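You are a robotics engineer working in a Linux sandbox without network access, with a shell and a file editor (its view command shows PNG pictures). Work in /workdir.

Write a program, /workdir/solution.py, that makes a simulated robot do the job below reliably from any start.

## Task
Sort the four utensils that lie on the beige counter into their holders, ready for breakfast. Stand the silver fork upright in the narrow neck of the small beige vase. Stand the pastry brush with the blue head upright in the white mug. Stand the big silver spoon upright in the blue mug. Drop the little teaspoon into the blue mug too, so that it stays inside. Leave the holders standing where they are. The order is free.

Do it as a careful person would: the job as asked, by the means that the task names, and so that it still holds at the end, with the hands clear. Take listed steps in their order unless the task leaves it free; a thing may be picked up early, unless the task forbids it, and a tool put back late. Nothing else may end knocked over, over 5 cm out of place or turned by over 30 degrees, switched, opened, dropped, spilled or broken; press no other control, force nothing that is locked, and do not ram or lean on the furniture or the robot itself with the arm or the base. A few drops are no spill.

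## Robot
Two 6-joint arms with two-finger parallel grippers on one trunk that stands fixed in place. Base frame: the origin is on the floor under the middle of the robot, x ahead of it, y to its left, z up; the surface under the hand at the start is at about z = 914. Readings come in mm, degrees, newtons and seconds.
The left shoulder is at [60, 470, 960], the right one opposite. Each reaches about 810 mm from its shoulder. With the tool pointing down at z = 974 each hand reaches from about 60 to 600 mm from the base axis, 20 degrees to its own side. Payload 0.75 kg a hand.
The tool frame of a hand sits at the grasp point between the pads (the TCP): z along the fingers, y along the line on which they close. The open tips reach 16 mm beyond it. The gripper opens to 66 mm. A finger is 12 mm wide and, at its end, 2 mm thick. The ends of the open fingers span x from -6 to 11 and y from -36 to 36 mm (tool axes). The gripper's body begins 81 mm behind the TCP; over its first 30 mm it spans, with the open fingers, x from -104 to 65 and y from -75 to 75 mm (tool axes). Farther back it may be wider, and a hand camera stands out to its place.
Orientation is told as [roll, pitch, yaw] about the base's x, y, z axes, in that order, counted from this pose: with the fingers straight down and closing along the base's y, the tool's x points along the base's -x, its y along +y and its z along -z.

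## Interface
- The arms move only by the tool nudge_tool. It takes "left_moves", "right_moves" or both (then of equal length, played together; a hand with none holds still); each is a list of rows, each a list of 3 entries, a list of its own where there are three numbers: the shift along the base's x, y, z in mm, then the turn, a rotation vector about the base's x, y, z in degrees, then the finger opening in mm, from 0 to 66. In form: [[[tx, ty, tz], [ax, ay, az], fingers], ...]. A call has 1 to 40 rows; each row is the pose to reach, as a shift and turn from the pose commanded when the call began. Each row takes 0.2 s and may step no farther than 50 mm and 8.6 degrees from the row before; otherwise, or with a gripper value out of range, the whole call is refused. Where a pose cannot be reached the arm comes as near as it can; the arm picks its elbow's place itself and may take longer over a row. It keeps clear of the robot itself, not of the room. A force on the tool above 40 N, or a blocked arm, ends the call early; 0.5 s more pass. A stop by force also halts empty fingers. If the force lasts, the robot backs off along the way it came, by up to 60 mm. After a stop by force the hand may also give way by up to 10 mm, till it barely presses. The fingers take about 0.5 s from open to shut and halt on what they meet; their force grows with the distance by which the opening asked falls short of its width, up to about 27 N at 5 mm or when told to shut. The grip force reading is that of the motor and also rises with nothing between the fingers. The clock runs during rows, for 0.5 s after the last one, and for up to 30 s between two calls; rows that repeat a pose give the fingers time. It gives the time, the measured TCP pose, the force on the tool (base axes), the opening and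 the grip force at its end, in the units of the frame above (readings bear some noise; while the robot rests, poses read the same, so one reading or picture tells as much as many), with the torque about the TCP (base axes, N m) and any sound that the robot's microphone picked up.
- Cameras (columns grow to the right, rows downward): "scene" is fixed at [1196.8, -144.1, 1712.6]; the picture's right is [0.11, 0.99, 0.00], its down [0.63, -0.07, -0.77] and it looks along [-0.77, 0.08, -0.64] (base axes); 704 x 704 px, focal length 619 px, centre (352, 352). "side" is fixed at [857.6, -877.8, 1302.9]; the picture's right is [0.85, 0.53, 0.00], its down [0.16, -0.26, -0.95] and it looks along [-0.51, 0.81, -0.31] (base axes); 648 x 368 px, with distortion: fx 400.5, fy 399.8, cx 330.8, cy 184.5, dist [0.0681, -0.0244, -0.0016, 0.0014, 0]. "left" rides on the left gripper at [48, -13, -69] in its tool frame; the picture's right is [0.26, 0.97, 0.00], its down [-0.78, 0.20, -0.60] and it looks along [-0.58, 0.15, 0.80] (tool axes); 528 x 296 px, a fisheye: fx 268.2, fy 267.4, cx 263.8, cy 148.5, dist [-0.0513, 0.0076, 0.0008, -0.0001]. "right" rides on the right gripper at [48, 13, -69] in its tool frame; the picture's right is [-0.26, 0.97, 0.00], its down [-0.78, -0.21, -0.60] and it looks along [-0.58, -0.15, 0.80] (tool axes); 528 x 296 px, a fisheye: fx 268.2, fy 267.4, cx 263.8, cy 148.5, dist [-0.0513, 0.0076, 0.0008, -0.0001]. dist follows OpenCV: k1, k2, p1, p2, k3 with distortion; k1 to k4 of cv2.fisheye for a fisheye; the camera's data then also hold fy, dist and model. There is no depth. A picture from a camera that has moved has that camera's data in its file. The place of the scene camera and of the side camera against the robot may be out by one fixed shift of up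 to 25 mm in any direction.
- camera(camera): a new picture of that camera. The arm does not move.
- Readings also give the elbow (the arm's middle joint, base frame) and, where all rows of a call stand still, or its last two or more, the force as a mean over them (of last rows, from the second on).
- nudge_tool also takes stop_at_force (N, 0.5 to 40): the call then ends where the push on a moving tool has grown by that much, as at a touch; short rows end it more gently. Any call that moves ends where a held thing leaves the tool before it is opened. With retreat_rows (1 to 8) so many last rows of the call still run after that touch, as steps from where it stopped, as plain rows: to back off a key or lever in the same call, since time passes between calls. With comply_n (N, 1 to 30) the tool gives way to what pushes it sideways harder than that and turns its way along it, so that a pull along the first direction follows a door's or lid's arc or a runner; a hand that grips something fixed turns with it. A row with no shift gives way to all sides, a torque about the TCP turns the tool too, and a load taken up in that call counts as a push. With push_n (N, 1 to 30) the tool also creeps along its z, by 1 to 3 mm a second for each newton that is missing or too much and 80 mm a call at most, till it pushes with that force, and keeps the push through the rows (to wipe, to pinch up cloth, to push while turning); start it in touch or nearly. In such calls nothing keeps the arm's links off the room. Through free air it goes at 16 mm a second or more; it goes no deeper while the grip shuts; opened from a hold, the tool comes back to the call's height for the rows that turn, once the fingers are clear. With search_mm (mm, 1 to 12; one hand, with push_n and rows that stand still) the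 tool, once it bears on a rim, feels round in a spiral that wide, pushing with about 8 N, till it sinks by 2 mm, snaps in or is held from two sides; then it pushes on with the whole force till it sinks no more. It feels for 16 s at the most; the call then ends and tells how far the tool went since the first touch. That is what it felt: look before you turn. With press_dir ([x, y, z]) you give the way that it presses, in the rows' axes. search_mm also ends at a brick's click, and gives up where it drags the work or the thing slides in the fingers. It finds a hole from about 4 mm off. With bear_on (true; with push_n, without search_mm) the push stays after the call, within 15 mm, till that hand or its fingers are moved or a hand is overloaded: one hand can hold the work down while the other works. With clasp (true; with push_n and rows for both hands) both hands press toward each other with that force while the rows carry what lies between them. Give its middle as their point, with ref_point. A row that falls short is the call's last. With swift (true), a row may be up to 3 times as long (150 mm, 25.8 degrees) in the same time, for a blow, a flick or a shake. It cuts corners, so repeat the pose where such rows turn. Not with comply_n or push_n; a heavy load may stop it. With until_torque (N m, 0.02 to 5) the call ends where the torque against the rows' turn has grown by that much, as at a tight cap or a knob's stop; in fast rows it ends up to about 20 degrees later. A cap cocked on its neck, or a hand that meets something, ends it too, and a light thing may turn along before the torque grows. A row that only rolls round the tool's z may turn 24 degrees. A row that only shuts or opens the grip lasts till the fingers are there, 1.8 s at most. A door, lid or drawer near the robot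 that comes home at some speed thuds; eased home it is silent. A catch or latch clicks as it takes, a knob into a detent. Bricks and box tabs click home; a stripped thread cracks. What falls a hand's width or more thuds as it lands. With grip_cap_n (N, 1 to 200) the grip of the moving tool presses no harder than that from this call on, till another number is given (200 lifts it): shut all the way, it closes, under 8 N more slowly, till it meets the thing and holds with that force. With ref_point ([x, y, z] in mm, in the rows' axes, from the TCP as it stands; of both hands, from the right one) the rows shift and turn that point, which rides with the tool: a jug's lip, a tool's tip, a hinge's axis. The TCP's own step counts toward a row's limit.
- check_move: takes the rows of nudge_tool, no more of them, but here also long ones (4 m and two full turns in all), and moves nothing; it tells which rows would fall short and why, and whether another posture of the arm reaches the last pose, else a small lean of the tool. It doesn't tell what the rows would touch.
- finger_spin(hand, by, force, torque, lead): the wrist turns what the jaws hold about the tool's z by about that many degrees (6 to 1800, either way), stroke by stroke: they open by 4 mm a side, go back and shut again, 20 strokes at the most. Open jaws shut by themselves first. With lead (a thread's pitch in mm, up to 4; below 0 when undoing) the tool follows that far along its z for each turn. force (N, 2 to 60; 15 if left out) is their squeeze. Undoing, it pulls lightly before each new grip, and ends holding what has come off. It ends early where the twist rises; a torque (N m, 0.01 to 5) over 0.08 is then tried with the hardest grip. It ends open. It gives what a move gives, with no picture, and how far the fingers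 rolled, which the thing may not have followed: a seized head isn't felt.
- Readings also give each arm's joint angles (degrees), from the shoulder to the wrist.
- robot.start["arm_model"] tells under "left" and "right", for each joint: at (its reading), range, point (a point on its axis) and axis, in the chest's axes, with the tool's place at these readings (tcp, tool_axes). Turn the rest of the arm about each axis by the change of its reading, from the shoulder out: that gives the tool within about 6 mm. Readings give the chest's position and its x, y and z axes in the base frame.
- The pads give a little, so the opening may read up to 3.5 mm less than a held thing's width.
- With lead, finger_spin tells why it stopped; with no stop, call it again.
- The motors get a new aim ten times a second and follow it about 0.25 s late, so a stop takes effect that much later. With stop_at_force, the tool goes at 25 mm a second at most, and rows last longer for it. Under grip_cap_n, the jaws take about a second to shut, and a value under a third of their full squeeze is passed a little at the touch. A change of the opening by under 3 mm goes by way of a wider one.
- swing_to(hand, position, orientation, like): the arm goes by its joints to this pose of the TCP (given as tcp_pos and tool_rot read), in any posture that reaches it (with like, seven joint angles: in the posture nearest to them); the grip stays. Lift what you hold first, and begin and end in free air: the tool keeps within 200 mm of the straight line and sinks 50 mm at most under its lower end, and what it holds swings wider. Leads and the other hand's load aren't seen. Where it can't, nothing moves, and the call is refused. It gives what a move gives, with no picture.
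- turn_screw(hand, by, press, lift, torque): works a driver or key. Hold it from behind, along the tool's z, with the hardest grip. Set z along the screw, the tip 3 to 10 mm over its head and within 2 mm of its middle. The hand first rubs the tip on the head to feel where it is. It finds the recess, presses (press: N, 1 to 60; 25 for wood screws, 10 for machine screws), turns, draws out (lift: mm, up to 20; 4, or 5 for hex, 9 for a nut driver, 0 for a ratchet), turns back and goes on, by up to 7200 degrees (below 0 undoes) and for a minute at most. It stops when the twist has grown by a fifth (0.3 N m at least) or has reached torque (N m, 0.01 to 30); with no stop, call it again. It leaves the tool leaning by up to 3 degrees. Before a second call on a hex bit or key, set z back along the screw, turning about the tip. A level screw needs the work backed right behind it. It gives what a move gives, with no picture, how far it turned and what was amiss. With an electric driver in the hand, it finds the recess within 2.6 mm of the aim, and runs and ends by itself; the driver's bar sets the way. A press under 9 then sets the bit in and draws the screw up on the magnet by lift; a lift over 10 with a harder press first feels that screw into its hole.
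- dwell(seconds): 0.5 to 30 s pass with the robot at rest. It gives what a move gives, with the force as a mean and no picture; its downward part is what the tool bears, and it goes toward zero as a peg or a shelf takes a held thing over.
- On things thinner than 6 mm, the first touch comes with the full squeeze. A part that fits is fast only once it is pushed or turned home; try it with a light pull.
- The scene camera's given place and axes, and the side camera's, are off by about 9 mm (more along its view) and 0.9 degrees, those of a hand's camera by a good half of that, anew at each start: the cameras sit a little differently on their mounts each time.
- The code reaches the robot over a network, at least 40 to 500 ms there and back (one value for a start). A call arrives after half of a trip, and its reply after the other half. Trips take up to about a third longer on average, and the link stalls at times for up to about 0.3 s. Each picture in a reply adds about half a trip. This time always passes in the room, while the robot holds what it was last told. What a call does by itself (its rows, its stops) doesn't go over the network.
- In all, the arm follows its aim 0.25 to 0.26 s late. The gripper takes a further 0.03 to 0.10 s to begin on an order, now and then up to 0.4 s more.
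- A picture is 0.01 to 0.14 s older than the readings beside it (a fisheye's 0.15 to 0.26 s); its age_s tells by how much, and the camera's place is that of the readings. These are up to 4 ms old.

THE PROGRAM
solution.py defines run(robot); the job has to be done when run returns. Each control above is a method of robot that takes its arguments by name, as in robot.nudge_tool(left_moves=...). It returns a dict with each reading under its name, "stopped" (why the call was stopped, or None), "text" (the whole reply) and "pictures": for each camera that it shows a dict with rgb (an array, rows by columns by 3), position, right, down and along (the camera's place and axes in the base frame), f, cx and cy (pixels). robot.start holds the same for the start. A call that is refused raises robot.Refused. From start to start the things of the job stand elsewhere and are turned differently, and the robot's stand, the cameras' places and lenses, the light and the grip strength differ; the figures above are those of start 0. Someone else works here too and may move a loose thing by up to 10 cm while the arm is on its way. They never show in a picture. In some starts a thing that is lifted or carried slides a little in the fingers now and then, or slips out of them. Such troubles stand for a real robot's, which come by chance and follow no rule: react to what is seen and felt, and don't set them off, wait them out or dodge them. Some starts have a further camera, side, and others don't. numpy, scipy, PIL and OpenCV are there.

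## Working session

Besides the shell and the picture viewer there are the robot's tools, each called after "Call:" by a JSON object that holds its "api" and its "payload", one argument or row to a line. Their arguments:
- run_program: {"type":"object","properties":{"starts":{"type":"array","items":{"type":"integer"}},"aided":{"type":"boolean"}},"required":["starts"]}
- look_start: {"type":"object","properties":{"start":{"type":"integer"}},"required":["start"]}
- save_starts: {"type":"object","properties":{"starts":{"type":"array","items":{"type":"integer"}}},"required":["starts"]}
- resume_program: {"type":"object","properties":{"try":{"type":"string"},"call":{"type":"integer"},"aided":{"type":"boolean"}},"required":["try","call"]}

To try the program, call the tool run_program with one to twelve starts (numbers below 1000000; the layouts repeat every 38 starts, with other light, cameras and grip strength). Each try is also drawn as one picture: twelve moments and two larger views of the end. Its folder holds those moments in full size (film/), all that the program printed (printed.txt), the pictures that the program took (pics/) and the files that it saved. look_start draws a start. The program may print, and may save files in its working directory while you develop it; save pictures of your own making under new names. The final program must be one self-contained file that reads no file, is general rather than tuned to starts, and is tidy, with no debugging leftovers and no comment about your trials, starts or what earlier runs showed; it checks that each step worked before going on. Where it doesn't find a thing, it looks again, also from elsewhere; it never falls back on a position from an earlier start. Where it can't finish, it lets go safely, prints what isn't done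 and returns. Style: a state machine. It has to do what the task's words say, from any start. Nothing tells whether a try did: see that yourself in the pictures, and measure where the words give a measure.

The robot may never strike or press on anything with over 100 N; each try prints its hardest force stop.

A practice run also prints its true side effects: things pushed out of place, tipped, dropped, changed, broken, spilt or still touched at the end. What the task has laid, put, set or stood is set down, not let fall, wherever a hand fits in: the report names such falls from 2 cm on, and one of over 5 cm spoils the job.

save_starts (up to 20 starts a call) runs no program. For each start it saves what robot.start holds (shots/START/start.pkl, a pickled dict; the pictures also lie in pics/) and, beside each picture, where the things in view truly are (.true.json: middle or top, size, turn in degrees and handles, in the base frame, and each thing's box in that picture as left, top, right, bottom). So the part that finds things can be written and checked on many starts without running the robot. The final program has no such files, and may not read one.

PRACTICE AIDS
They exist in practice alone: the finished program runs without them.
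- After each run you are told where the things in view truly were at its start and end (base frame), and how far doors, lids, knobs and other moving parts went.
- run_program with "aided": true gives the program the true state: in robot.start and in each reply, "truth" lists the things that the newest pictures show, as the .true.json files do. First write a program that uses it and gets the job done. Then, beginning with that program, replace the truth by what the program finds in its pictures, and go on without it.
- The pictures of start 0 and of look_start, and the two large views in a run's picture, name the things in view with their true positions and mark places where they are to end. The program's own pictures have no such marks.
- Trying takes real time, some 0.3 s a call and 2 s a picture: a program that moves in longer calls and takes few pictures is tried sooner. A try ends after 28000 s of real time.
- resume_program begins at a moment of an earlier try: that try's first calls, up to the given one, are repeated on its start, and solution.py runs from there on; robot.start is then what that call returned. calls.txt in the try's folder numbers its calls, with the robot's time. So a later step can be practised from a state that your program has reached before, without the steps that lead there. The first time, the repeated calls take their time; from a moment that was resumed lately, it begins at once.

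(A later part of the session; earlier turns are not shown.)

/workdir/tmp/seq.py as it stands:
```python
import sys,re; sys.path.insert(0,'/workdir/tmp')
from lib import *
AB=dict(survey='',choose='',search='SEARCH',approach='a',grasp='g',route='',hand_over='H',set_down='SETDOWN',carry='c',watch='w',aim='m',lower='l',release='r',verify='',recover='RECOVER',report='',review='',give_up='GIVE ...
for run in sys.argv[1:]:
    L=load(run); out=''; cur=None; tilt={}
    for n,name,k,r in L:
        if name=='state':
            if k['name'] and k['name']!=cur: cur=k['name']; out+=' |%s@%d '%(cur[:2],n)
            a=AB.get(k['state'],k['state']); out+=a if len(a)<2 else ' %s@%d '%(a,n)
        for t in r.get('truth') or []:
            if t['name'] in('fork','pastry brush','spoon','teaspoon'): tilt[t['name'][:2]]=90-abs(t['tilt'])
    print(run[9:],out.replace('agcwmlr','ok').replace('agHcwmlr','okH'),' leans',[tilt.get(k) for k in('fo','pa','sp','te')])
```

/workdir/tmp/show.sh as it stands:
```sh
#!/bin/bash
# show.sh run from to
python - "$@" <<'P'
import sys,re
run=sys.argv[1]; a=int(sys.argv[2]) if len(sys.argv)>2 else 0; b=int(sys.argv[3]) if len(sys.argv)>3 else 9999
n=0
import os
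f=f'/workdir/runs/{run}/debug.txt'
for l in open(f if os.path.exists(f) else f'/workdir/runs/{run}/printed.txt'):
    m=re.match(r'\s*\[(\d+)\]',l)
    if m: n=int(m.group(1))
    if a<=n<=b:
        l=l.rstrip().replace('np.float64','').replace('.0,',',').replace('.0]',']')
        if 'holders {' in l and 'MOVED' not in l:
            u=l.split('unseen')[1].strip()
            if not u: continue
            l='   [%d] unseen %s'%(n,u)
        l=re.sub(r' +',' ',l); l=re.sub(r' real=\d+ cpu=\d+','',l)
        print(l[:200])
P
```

View /workdir/runs/012_start21/film.png

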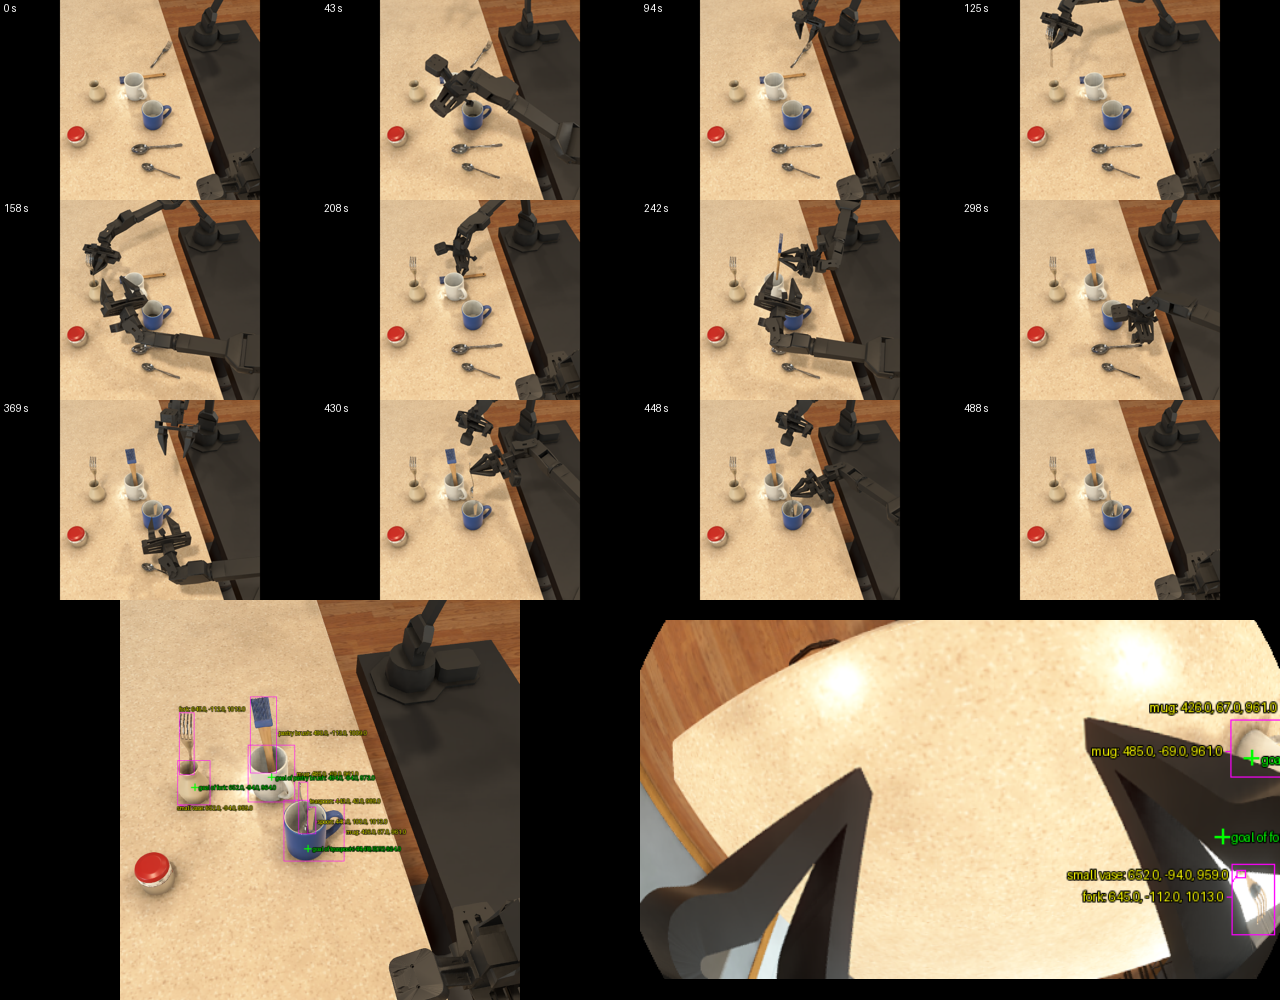

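```bash
cd /workdir; python tmp/seq.py 012_start{20,21,22,23,24,25,26,27,190,194,198,202} | cut -c1-400; grep -n "standing brush" runs/012_start21/debug.txt | cut -c1-200; grep -n "standing spoon" runs/012_start26/debug.txt | cut -c1-200
```

```text
20  |fo@22 ok |br@60 ok |sp@99 ok |te@134 ok  leans [-8, -5, -18, 30]
21  |fo@22 ok |br@64 ok |sp@103 ok |te@139 ok  leans [-12, 33, -17, -3]
22  |fo@22 ok |br@61 ok |sp@98 agaokH |te@159 agc RECOVER@173  SEARCH@176 aok  leans [-19, 6, -16, -17]
23  |fo@22 agaok |br@75 ok |sp@114 ok |te@152 ok  leans [-19, -9, -16, -19]
24  |fo@22 ok |br@60 ok |sp@95 okH |te@152 okH  leans [-19, -10, -14, 13]
25  |fo@22 ok |br@59 ok |sp@99 ok |te@136 agcwmlmlr  leans [-19, -9, -16, -4]
26  |fo@22 ok |br@61 okH |sp@113 ag SETDOWN@127 agc RECOVER@147  SEARCH@150 okH |te@217 ag SETDOWN@231  RECOVER@232  SEARCH@235 agcwmlm SETDOWN@275 aok  leans [-18, 10, 33, -21]
27  |fo@22 ok |br@58 ok |sp@96 ok |te@135 okH  leans [-19, -6, -16, 9]
190  |fo@22 ok |br@58 ok |sp@94 agHcwmlmlr |te@159 ok  leans [-12, -10, -18, -19]
194  |fo@22 okH |br@76 ok |sp@115 ok |te@151 ok  leans [27, -8, -14, -22]
198  |fo@22 ok |br@62 ok |sp@99 ok |te@141 ok  leans [-11, -6, -16, -19]
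202  |fo@22 ok |br@59 ok |sp@97 ok |te@133 ag RECOVER@146  SEARCH@149 ok  leans [-19, -9, -16, -19]
111:   [103] standing brush [170.   7.   0.] q=0.53 seen=2.3 lean 31 az -90 | vs truth dc [ 0.3  0.5 -0.6] z [ 919.8 1097.9]/[918.0, 1100.0] tilt 57 yaw -86.0 (60,-90)
208:   [183] standing brush [269.7  30.8  -7.5] q=0.69 seen=0.7 lean 28 az 84 | vs truth dc [ 4.8 51.2  1.9] z [ 918.6 1108.8]/[918.0, 1100.0] tilt 57 yaw -86.0 (62,83)
249:   [217] standing spoon [170.  14.   0.] q=0.54 seen=1.7 lean 14 az 174 | vs truth dc [ 1.4 -0.9 -1.2] z [ 919.9 1104.5]/[920.0, 1107.0] tilt 106 yaw -5.0 (73,172)
404:   [331] standing spoon [172.1  17.7  -5. ] q=0.48 seen=0.6 lean 42 az -10 | vs truth dc [-12.6   2.2  -7.4] z [ 919.4 1059.2]/[912.0, 1084.0] tilt 57 yaw -175.0 (51,-12)
```

```bash
cd /workdir; bash tmp/show.sh 012_start21 64 103; echo; bash tmp/show.sh 012_start26 217 331 | grep -v "calib ties"
```

```text
 [64] standing fork [240. 7. 0.] q=0.59 seen=1.9 lean 17 az -111 | vs truth dc [-1.5 1.5 -0.9] z [ 918.4 1105.8]/[915, 1111] tilt 102 yaw -115.0 (78,-114)
[64] t=177 CHOOSE fork right [249. 16.6 6.2]
 plan brush Pick(cost=(2.0719235430558367), hand='right', option=array([118., -10., 7., 0.]))
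[64] t=177 APPROACH brush right [118. -10. 7. 0.]
 [65] glide l vias 0 to [ 0. -19. 91. 0. 108. 0.] err [-0.1 -0.3 -0.5]
 [66] glide r vias 2 to [37. 17. 77. -0. 74. 37.] err [ 0.6 0.1 -0.4]
 calib ties 14
 [68] lying q=0.80 | vs truth dc [-2.4 0. -1.2] z [918. 919.5]/[914, 925] tilt 0 yaw 0.0 (0,0)
 [68] found brush q=0.81 seen=1.6 at [ 447.9 -170.9 0. ] up 1 | vs truth dc [-2.1 0.1 -1.2] z [918. 919.5]/[914, 925] tilt 0 yaw 0.0 (0,0)
[68] t=199 GRASP brush right [118. -10. 7. 0.]
 [69] reach r [ 460. -172.8 961.1] err [-0.5 0.5 -0.6] 0.3 F [2.9, 1.7, 6.4] w 45.7
 [71] lying q=0.78 | vs truth dc [-1.8 0.5 -1.2] z [918. 919.5]/[914, 925] tilt 0 yaw 0.0 (0,0)
 [72] reach r [ 461.1 -171.9 947.1] err [-0.9 0.8 -1. ] 0.3 F [16.6, 12, 0.6] w 38.8
 [74] reach r [ 460.6 -172.3 933.1] err [0.4 0.8 2.3] 0.4 F [-6.3, -3.3, 9.8] w 39.0
 [75] grip r 0 -> 20.2/27.0 F [-7.5, -5.5, 6.6] z 934.2
 [76] reach r [ 460.6 -172.3 963.1] err [ 0.3 -0.7 -2. ] 0.3 F [0.8, -0.3, -9.6] w 20.2
 [77] reach r [ 450.6 -179.7 1013.1] err [-0.4 -0.4 1. ] 0.5 F [0.3, 1.4, -7.5] w 20.2
[77] t=222 ROUTE brush right [0. 7. 0. 0.]
[77] t=222 CARRY brush right [170. 7. 0. 0.]
 [78] glide r vias 1 to [ 64. 20. 87. -114. 74. 113.] err [ 0.4 0.6 -2.9]
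[78] t=229 WATCH brush right [170. 7. 0. 0.]
 [79] glide l vias 0 to [ -24. 30. 70. -103. 81. -47.] err [-0.1 0.2 0.6]
[79] t=235 AIM brush right [170. 7. 0. 0.]
 [81] unseen {'blue mug'}
 [81] held q=0.77 seen=2.0 foot moved [ 4.4 -5.2 -5. ] tcp-in-utensil [121.8 -0.5 17.8] w=20.2 | vs truth dc [-1.3 -3.6 -4.6] z [1066. 1271.4]/[1069, 1276] tilt 97 yaw 162.0 (83,146)
 [82] reach r [ 451.1 -76.2 1150.4] err [-0.3 0.5 1.9] 0.5 F [2.4, 2.1, 5.5] w 20.2
[82] t=240 LOWER brush right [170. 7. 0. 0.]
 [83] reach r [ 451.1 -76.2 1135.4] err [0. 0.4 0.3] 0.2 F [0.5, -1, 3.8] w 20.2
 [85] unseen {'blue mug'}
 [85] held q=0.83 seen=2.1 foot moved [ 5.2 -4.3 -0.8] tcp-in-utensil [127.4 0.2 17.9] w=20.2 | vs truth dc [-1.1 -3.8 -9.9] z [1010.9 1215.8]/[1019, 1226] tilt 97 yaw -176.0 (83,154)
 [87] reach r [ 450.8 -75.9 1138.9] err [0.5 1. 1. ] 0.4 F [-6.1, -15.7, -0.2] w 20.2
 [88] reach r [ 448.5 -75.5 1110.9] err [-0.4 -0.1 -1.1] 0.5 F [1.7, 5.1, 2.1] w 20.2
 [91] reach r [ 446.9 -75.2 1074.9] err [ 1.8 -1. 1.6] 0.6 F [-3, -5.4, 1.7] w 20.2
 [93] unseen {'blue mug'}
 [93] held q=0.80 seen=1.6 foot moved [-0.4 -7.4 1. ] tcp-in-utensil [127.7 1.7 17.9] w=20.2 | vs truth dc [ -0.9 -5.1 -10.2] z [ 951.8 1156.2]/[960, 1168] tilt 97 yaw -162.0 (82,155)
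 [94] reach r [ 445.6 -75.3 1058.4] err [-0.6 -0.2 0.6] 0.2 F [1.6, 2.4, 4.3] w 20.2
 [96] reach r [ 446.6 -73.2 1045.2] err [-0.3 -0.3 -2.2] 0.4 F [-3.8, -8.5, 4.3] w 20.2
[96] t=265 RELEASE brush right [170. 7. 0. 0.]
 [98] grip r 26 -> 26.4/0.1 F [-2.3, -4.8, -0.1] z 1043.3
 [99] grip r 46 -> 46.4/0.0 F [-1.2, -2.3, -0.4] z 1043.7
 [100] reach r [ 397.9 -67. 1044.9] err [ 0.7 1. -1.8] 0.3 F [7.1, 15.5, -6.9] w 46.4
[100] t=273 VERIFY brush right [170. 7. 0. 0.]
 [103] unseen {'blue mug'}
 [103] standing brush [170. 7. 0.] q=0.53 seen=2.3 lean 31 az -90 | vs truth dc [ 0.3 0.5 -0.6] z [ 919.8 1097.9]/[918, 1100] tilt 57 yaw -86.0 (60,-90)
[103] t=273 CHOOSE brush right [269.7 30.8 -7.5]
 plan spoon Pick(cost=(0.025600000000000005), hand='left', option=array([130., 20., 0., 180.]))
[103] t=273 APPROACH spoon left [130. 20. 0. 180.]

 [217] unseen {'white mug'}
 [217] standing spoon [170. 14. 0.] q=0.54 seen=1.7 lean 14 az 174 | vs truth dc [ 1.4 -0.9 -1.2] z [ 919.9 1104.5]/[920, 1107] tilt 106 yaw -5.0 (73,172)
[217] t=543 CHOOSE spoon right [172.1 17.7 -5. ]
 plan teaspoon Pick(cost=(7.2034886619731155), hand='left', option=array([103., 10., 0., 0.]))
[217] t=543 APPROACH teaspoon left [103. 10. 0. 0.]
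 [219] glide r vias 2 to [ 0. -19. 91. 0. 108. 0.] err [ 1.3 -0.5 -1.2]
 [220] glide l vias 1 to [ -17. 23. 68. -9. 85. -111.] err [-1.2 0.3 -0.2]
 [222] lying q=0.62 | vs truth dc [ 1.2 -14.2 0.1] z [915.1 927.1]/[914, 928] tilt 0 yaw -86.0 (0,95)
 [222] found teaspoon q=0.63 seen=1.1 at [530. 246.7 94.8] up 1 | vs truth dc [ 1. -14.3 0.1] z [915.1 927.1]/[914, 928] tilt 0 yaw -86.0 (0,95)
[222] t=563 GRASP teaspoon left [103. 10. 0. 0.]
 [223] reach l [527.1 282. 959.1] err [1.6 0.1 1.1] 0.5 F [3.1, -0.8, 6.2] w 46.2
 [225] lying q=0.67 | vs truth dc [ 0.2 -2.9 0.1] z [915.1 927.1]/[914, 928] tilt 0 yaw -86.0 (0,94)
 [226] reach l [527.1 293.2 945.1] err [-0.1 -0.9 -1.4] 0.3 F [22.8, -7.4, 1.8] w 27.2
 [228] reach l [526.6 293.4 931.1] err [-0.3 -2.2 -0.7] 0.6 F [-6, 2.8, 10.7] w 27.2
 [229] grip l 0 -> 7.0/25.2 F [3.9, -1.1, 13.6] z 930.4
 [230] reach l [526.6 293.4 961.1] err [-1.3 -0.9 -4.8] 0.6 F [-0.2, -0.4, -8.7] w 7.0
 [231] reach l [ 514.9 297.8 1011.1] err [-0. 1.5 -0.2] 0.5 F [3.8, -1.1, -5.1] w 7.0
[231] t=580 ROUTE teaspoon left [ 0. 15. 0. 0.]
[231] t=580 SET_DOWN teaspoon left [ 0. 15. 0. 0.]
 [232] STOPPED stopped in row 10 (left hand): the held thing left the tool; the commanded pose is now the measured one
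Interrupted in set_down: stopped in row 10 (left hand): the held thing left the tool; the commanded pose is now the measured one
[232] t=585 RECOVER teaspoon left [ 0. 15. 0. 0.]
 [233] grip l 0 -> 0.1/19.7 F [-10, 1.5, -8.6] z 1137.9
 [234] grip l 46 -> 46.5/0.1 F [-12.1, 1.9, -8.2] z 1138.4
 [235] grip r 46 -> 46.0/0.0 F [0.5, 0.6, 0.9] z 1154.7
[235] t=589 CHOOSE teaspoon left [ 0. 15. 0. 0.]
[235] t=589 SEARCH None left None
 [236] glide l vias 0 to [ 0. -19. 91. 0. 108. 0.] err [ 1.7 -1.9 -1. ]
 [238] glide l vias 0 to [ -41. 19. 49. -14. 62. -141.] err [0.2 0.1 1.6]
 [240] glide l vias 0 to [ -5. -4. 75. -24. 72. -136.] err [-0.3 -1.8 -0.4]
 [242] glide l vias 0 to [ 0. -19. 91. 0. 108. 0.] err [ 0.8 -0.1 -0.4]
 [243] glide r vias 0 to [ 28. 17. 50. 20. 61. 151.] err [ 3. -0.4 -1.8]
 [245] glide r vias 0 to [ -6. 18. 42. 40. 95. 117.] err [ 2.5 -0.9 -2. ]
 [247] glide r vias 0 to [ 0. -19. 91. 0. 108. 0.] err [ 1.5 0. -2.5]
 [247] found teaspoon q=0.67 seen=2.2 at [462.6 427. -72.2] up 1 | vs truth dc [ 0.7 -4. 0.1] z [915.1 927.1]/[911, 932] tilt 13 yaw 107.0 (0,-72)
[247] t=622 CHOOSE None left None
 plan teaspoon Pick(cost=(7.208816107210509), hand='left', option=array([103., 10., 0., 0.]))
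[247] t=622 APPROACH teaspoon left [103. 10. 0. 0.]
 [248] glide l vias 0 to [-15. 13. 83. 8. 90. 57.] err [-0.5 0.1 0.4]
 [250] lying q=0.59 | vs truth dc [ 0.4 -4.1 0.1] z [915.1 927.1]/[911, 932] tilt 13 yaw 107.0 (0,-71)
 [250] found teaspoon q=0.59 seen=2.0 at [462.3 426.5 -71. ] up 1 | vs truth dc [ 0.3 -4.5 0.1] z [915.1 927.1]/[911, 932] tilt 13 yaw 107.0 (0,-71)
[250] t=637 GRASP teaspoon left [103. 10. 0. 0.]
 [251] reach l [473.7 393.4 959.1] err [1.3 0.2 0.4] 0.3 F [2.4, -2.2, 6.4] w 46.0
 [253] lying q=0.58 | vs truth dc [ 0.8 -5.5 0.1] z [915.1 927.1]/[911, 932] tilt 13 yaw 107.0 (0,-72)
 [254] reach l [474.5 391.7 945.1] err [-0.3 0.1 -0.9] 0.2 F [18.8, -6, 0.8] w 26.7
 [256] reach l [473.8 391.9 931.1] err [-0.2 0. -0.1] 0.2 F [-3.8, 0.8, 7.1] w 26.7
 [257] grip l 0 -> 6.7/24.9 F [-6, 1.9, 6.4] z 931.0
 [258] reach l [473.8 391.9 961.1] err [-0.7 -0.6 -2. ] 0.5 F [-0.8, -1.1, -8.8] w 6.7
 [259] reach l [ 461.6 394.2 1011.1] err [-0.3 0.2 -0.4] 0.3 F [0.1, 1.5, -8.7] w 6.7
[259] t=653 ROUTE teaspoon left [ 0. 15. 0. 0.]
[259] t=653 CARRY teaspoon left [120. 15. 0. 0.]
 [260] glide l vias 1 to [-35. 55. 29. -95. 25. 92.] err [ 0.5 0.1 -0.1]
[260] t=661 WATCH teaspoon left [120. 15. 0. 0.]
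 [261] glide r vias 0 to [ 6. 8. 102. 116. 61. 52.] err [ 0.6 0.2 -2.1]
[261] t=667 AIM teaspoon left [120. 15. 0. 0.]
 [263] unseen {'white mug'}
 [263] held q=0.66 seen=1.3 foot moved [2. 4.7 0. ] tcp-in-utensil [107.3 4.4 16.3] w=6.7 | vs truth dc [-1. -4.6 0.3] z [1044.5 1180.6]/[1044, 1181] tilt 108 yaw -54.0 (72,128)
 [263] held q=0.48 seen=1.0 foot moved [ 6.2 -4.2 -34.3] tcp-in-utensil [108.2 -4.7 -9.5] w=6.7 | vs truth dc [-6.1 -2.1 -5.7] z [1036.3 1176.3]/[1044, 1181] tilt 108 yaw -54.0 (89,-51)
 [264] reach l [ 637.2 -32.4 1131.4] err [ 0.5 -1. -2.9] 0.1 F [5.5, -4.7, -0.7] w 6.7
[264] t=671 LOWER teaspoon left [120. 15. 12. 0.]
 [265] reach l [ 637.2 -32.4 1116.4] err [-0.3 0.4 -0.7] 0.4 F [22.8, -16.8, -7.6] w 6.7
 [267] found white mug q=0.25 seen=0.8 at [ 608.8 -141.4]
 [267] unseen {'white mug'}
 [267] held q=0.59 seen=1.2 foot moved [ 0.7 -0.8 0.7] tcp-in-utensil [108.2 6.2 15.2] w=6.7 | vs truth dc [-1.9 -5.9 -0.9] z [1014.3 1150.3]/[1014, 1152] tilt 108 yaw -61.0 (72,122)
 [267] held q=0.56 seen=0.9 foot moved [ 16.2 1.2 -45.2] tcp-in-utensil [121. -5.6 -11.2] w=6.7 | vs truth dc [ -2.3 2.4 -20.2] z [ 992.8 1132.8]/[1014, 1152] tilt 108 yaw -61.0 (83,-76)
 [268] reach l [ 634.8 -33.9 1115.5] err [ 0.2 0.1 -0.5] 0.1 F [23.4, -16.7, -7.4] w 6.7
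 [269] reach l [ 633.4 -32.1 1087.5] err [-0.8 0. 1.4] 0.2 F [23.2, -19.6, -5.9] w 6.7
 [270] reach l [ 633.8 -32.6 1051.5] err [-0.9 -0.7 2.3] 0.3 F [-2, 0.5, 4.8] w 1.6
 [272] held q=0.32 seen=1.0 foot moved [-2. 4.1 1.9] tcp-in-utensil [107.2 4.2 15.7] w=1.6 | vs truth dc [-1.2 -4.9 1.6] z [ 954.2 1089.5]/[949, 1092] tilt 100 yaw -28.0 (71,128)
 [272] held q=0.30 seen=0.9 foot moved [-0.8 2.5 -1.4] tcp-in-utensil [106. -12.4 7.6] w=1.6 | vs truth dc [-5.3 -4.8 0.7] z [ 952.3 1089.8]/[949, 1092] tilt 100 yaw -28.0 (76,86)
 [272] held q=0.49 seen=0.8 foot moved [ 1.7 -0.4 7.7] tcp-in-utensil [108.4 9.8 -4.6] w=1.6 | vs truth dc [-3.2 -6.3 -1.7] z [ 949.8 1086.2]/[949, 1092] tilt 100 yaw -28.0 (76,156)
 [272] held q=0.20 seen=1.1 foot moved [-3.2 -0.5 -5.4] tcp-in-utensil [103.9 -4.1 -7.7] w=1.6 | vs truth dc [ 0.2 -7.2 5.2] z [ 958.9 1091. ]/[949, 1092] tilt 100 yaw -28.0 (74,124)
 [273] reach l [ 632.9 -33.3 1134.8] err [-0.1 -1.3 -4. ] 0.4 F [3.7, -2.9, -9] w 1.6
[273] t=686 AIM teaspoon left [126. 15. 12. 0.]
 [275] unseen {'white mug'}
 [275] held q=0.54 seen=1.4 foot moved [-1.7 1.4 2.8] tcp-in-utensil [107.5 10.5 -3.7] w=1.6 | vs truth dc [-2.8 -6.9 -1.2] z [1028.6 1164.3]/[1027, 1169] tilt 99 yaw -29.0 (74,154)
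 [275] held q=0.37 seen=1.5 foot moved [ 3.4 -1.8 1.2] tcp-in-utensil [111.8 -9.8 11.3] w=1.6 | vs truth dc [ 1.2 -1.2 -5.6] z [1024.3 1160.5]/[1027, 1169] tilt 99 yaw -29.0 (77,148)
[275] t=686 ROUTE teaspoon left [126. 15. 12. 0.]
[275] t=686 SET_DOWN teaspoon left [126. 15. 12. 0.]
 [276] glide r vias 0 to [ 0. -19. 91. 0. 108. 0.] err [ 0.8 -0.2 -1.3]
 [277] glide l vias 2 to [-42. 27. 59. 6. 96. 59.] err [ 0.4 0.1 -0.1]
 [278] reach l [442.8 157.4 956.6] err [0.7 0.9 1. ] 0.3 F [1.2, -3.1, 5.9] w 1.6
 [280] reach l [442.5 157.6 942.6] err [ 1.9 -0.1 -0.2] 0.2 F [3.7, -3.5, 6.9] w 1.6
 [282] grip l 46 -> 46.2/0.1 F [3.6, -1.6, -0.5] z 942.2
 [283] reach l [ 432.8 165.5 1022.6] err [-0.8 -1.5 -3.9] 0.3 F [0.2, 1.8, -7.9] w 46.2
[283] t=717 CHOOSE teaspoon left [126. 15. 12. 0.]
 plan teaspoon Pick(cost=(7.50977888276969), hand='left', option=array([103., 10., 0., 0.]))
[283] t=717 APPROACH teaspoon left [103. 10. 0. 0.]
 [284] glide l vias 0 to [-43. 26. 64. 9. 95. 67.] err [0.7 0.4 0.7]
 [286] lying q=0.12 | vs truth dc [-26.7 9.1 -2.2] z [915. 924.6]/[910, 933] tilt 18 yaw 70.0 (-8,-110)
 [286] found teaspoon q=0.67 seen=2.1 at [ 473.4 185.2 -111.2] up 1 | vs truth dc [ 0.4 -2.8 0.1] z [915.1 927.1]/[910, 933] tilt 18 yaw 70.0 (0,-111)
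[286] t=720 CHOOSE teaspoon left [126. 15. 12. 0.]
 plan teaspoon Pick(cost=(7.8609170715808965), hand='left', option=array([103., 10., 0., 0.]))
[286] t=720 APPROACH teaspoon left [103. 10. 0. 0.]
 [287] glide l vias 0 to [-42. 32. 52. 9. 99. 70.] err [-0.3 -0.1 3.1]
 [289] lying q=0.77 | vs truth dc [-0.4 -4.1 0.1] z [915.1 927.1]/[910, 933] tilt 18 yaw 70.0 (0,-111)
 [289] found teaspoon q=0.77 seen=2.0 at [ 472.7 184.1 -110.8] up 1 | vs truth dc [-0.3 -3.9 0.1] z [915.1 927.1]/[910, 933] tilt 18 yaw 70.0 (0,-111)
[289] t=726 GRASP teaspoon left [103. 10. 0. 0.]
 [290] reach l [460. 150.8 959.1] err [0.4 0.2 3. ] 0.7 F [3.5, -4.7, 6.6] w 46.2
 [292] lying q=0.75 | vs truth dc [-0.2 -4.2 0.1] z [915.1 927.1]/[910, 933] tilt 18 yaw 70.0 (0,-111)
 [295] reach l [460.4 150.4 945.1] err [-0.6 0.1 1.2] 0.2 F [2.2, -1.2, -7] w 26.1
 [297] reach l [460. 150.8 931.1] err [-2.3 -1.6 -0.8] 0.4 F [-14.7, 15.4, 2.1] w 26.2
 [298] grip l 0 -> 6.8/25.4 F [-4.6, 5.3, 6.2] z 930.4
 [299] reach l [460. 150.8 961.1] err [-0.9 -1.7 -4.1] 0.7 F [-1.1, 0.1, -8.5] w 6.8
 [300] reach l [ 450.2 158.6 1011.1] err [-1.1 -0.3 0.6] 0.4 F [-1.6, 1.5, -8.8] w 6.8
[300] t=745 ROUTE teaspoon left [126. 15. 12. 0.]
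[300] t=745 CARRY teaspoon left [120. 15. 0. 0.]
 [301] glide l vias 2 to [-35. 55. 28. -93. 25. 90.] err [0. 0.3 0.7]
[301] t=753 WATCH teaspoon left [120. 15. 0. 0.]
 [302] glide r vias 0 to [ 12. 5. 106. 126. 47. 56.] err [ 0.6 -0.7 -1.6]
[302] t=760 AIM teaspoon left [120. 15. 0. 0.]
 [304] unseen {'white mug'}
 [304] held q=0.77 seen=1.3 foot moved [ 2.2 -2. 0.4] tcp-in-utensil [109.9 0.4 16.3] w=6.8 | vs truth dc [-2. -5.1 -1.2] z [1044.3 1180.2]/[1043, 1182] tilt 108 yaw -66.0 (72,120)
 [304] held q=0.52 seen=1.4 foot moved [ 3. 0.2 -15. ] tcp-in-utensil [107.8 2.6 -7.8] w=6.8 | vs truth dc [-1. -5.2 -0.6] z [1044.2 1180.2]/[1043, 1182] tilt 108 yaw -66.0 (80,117)
 [306] reach l [ 633.9 -30.5 1134. ] err [-0.1 0.4 -0.4] 0.1 F [21.1, -16.4, -7.6] w 6.8
[306] t=765 LOWER teaspoon left [120. 15. 0. 0.]
 [307] reach l [ 633.9 -30.5 1119. ] err [-0.6 -0.4 0.2] 0.2 F [5.6, -4.5, 3.5] w 6.8
 [309] unseen {'white mug'}
 [309] held q=0.65 seen=1.3 foot moved [-0.5 -0.7 0.4] tcp-in-utensil [109.7 0.7 15.6] w=6.8 | vs truth dc [-1.2 -5. -0.9] z [1016.5 1152.4]/[1015, 1154] tilt 108 yaw -66.0 (72,119)
 [309] held q=0.44 seen=1.4 foot moved [ 1.4 3.8 -18.4] tcp-in-utensil [108.2 2.7 -7.3] w=6.8 | vs truth dc [-0.6 -4.5 -1.3] z [1015. 1151.9]/[1015, 1154] tilt 108 yaw -66.0 (81,122)
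 [309] reach l [ 633.8 -31. 1117. ] err [-0.5 0.1 2.2] 0.5 F [5.6, -4.5, 3.5] w 6.8
 [310] reach l [ 632.7 -29. 1089. ] err [-1.4 -0.6 0. ] 0.4 F [6.1, -5.3, 4.1] w 6.8
 [312] reach l [ 634.5 -32.2 1053. ] err [ 1.1 0.6 -1.7] 0.3 F [0.9, -1.1, 5.2] w 6.8
 [314] held q=0.51 seen=0.7 foot moved [ 1.7 -1.4 -0.3] tcp-in-utensil [111.5 -1.8 13.5] w=6.8 | vs truth dc [-1.4 -2.3 -3.1] z [ 946.5 1082.2]/[948, 1086] tilt 110 yaw -63.0 (71,115)
 [314] held q=0.45 seen=0.8 foot moved [ 7.6 0.1 -26.3] tcp-in-utensil [113.4 -0.9 -9.1] w=6.8 | vs truth dc [-3.1 -2.9 -7.9] z [ 939.6 1078.5]/[948, 1086] tilt 110 yaw -63.0 (86,103)
 [316] reach l [ 632.4 -33.2 1044. ] err [-0.8 -1.5 -0.1] 0.3 F [23.4, -21.4, -6.2] w 6.8
 [318] reach l [ 633.5 -34.1 1030. ] err [-1. -1.4 -4. ] 0.1 F [-1.6, 2.2, 3.9] w 6.7
[318] t=783 RELEASE teaspoon left [120. 15. 0. 0.]
 [320] grip l 13 -> 12.9/0.0 F [-4.3, 2.8, -0.5] z 1025.0
 [321] grip l 46 -> 45.7/0.0 F [-4.4, 3.3, -0.8] z 1025.3
 [322] reach l [ 600.4 2.5 1032.2] err [-0.2 -0.1 -5.6] 0.6 F [19.8, -17.6, -5.4] w 45.7
[322] t=789 VERIFY teaspoon left [120. 15. 0. 0.]
 [325] standing teaspoon [120. 15. 0.] q=0.63 seen=1.3 lean 19 az 100 | vs truth dc [-1.1 -4.1 -1.1] z [ 920. 1052.6]/[920, 1055] tilt 111 yaw -75.0 (67,100)
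[325] t=789 CHOOSE teaspoon left [100. 20.1 2.5]
[325] t=789 REVIEW None left None
 [327] glide l vias 1 to [ 0. -19. 91. 0. 108. 0.] err [ 0.1 -0.3 -0.8]
 [328] glide r vias 0 to [ 0. -19. 91. 0. 108. 0.] err [ 0.9 -0.5 -1.2]
 [331] standing fork [259.2 22.1 13.8] q=0.59 seen=0.5 lean 22 az -99 | vs truth dc [-1.2 -1.7 0.4] z [ 918.2 1101. ]/[912, 1105] tilt 108 yaw -100.0 (74,-105)
 [331] standing brush [148.7 10.7 176.9] q=0.52 seen=0.5 lean 11 az 149 | vs truth dc [ 1.2 -3.9 -2. ] z [ 919.9 1122.3]/[921, 1126] tilt 80 yaw 143.0 (78,149)
 [331] standing spoon [172.1 17.7 -5. ] q=0.48 seen=0.6 lean 42 az -10 | vs truth dc [-12.6 2.2 -7.4] z [ 919.4 1059.2]/[912, 1084] tilt 57 yaw -175.0 (51,-12)
 [331] standing teaspoon [100. 20.1 2.5] q=0.51 seen=0.3 lean 19 az 100 | vs truth dc [-1.5 -4. -0.9] z [ 920. 1053.]/[920, 1055] tilt 111 yaw -75.0 (68,100)
[331] t=810 CHOOSE None left None
[331] t=810 REPORT None left None
END mem=387
```

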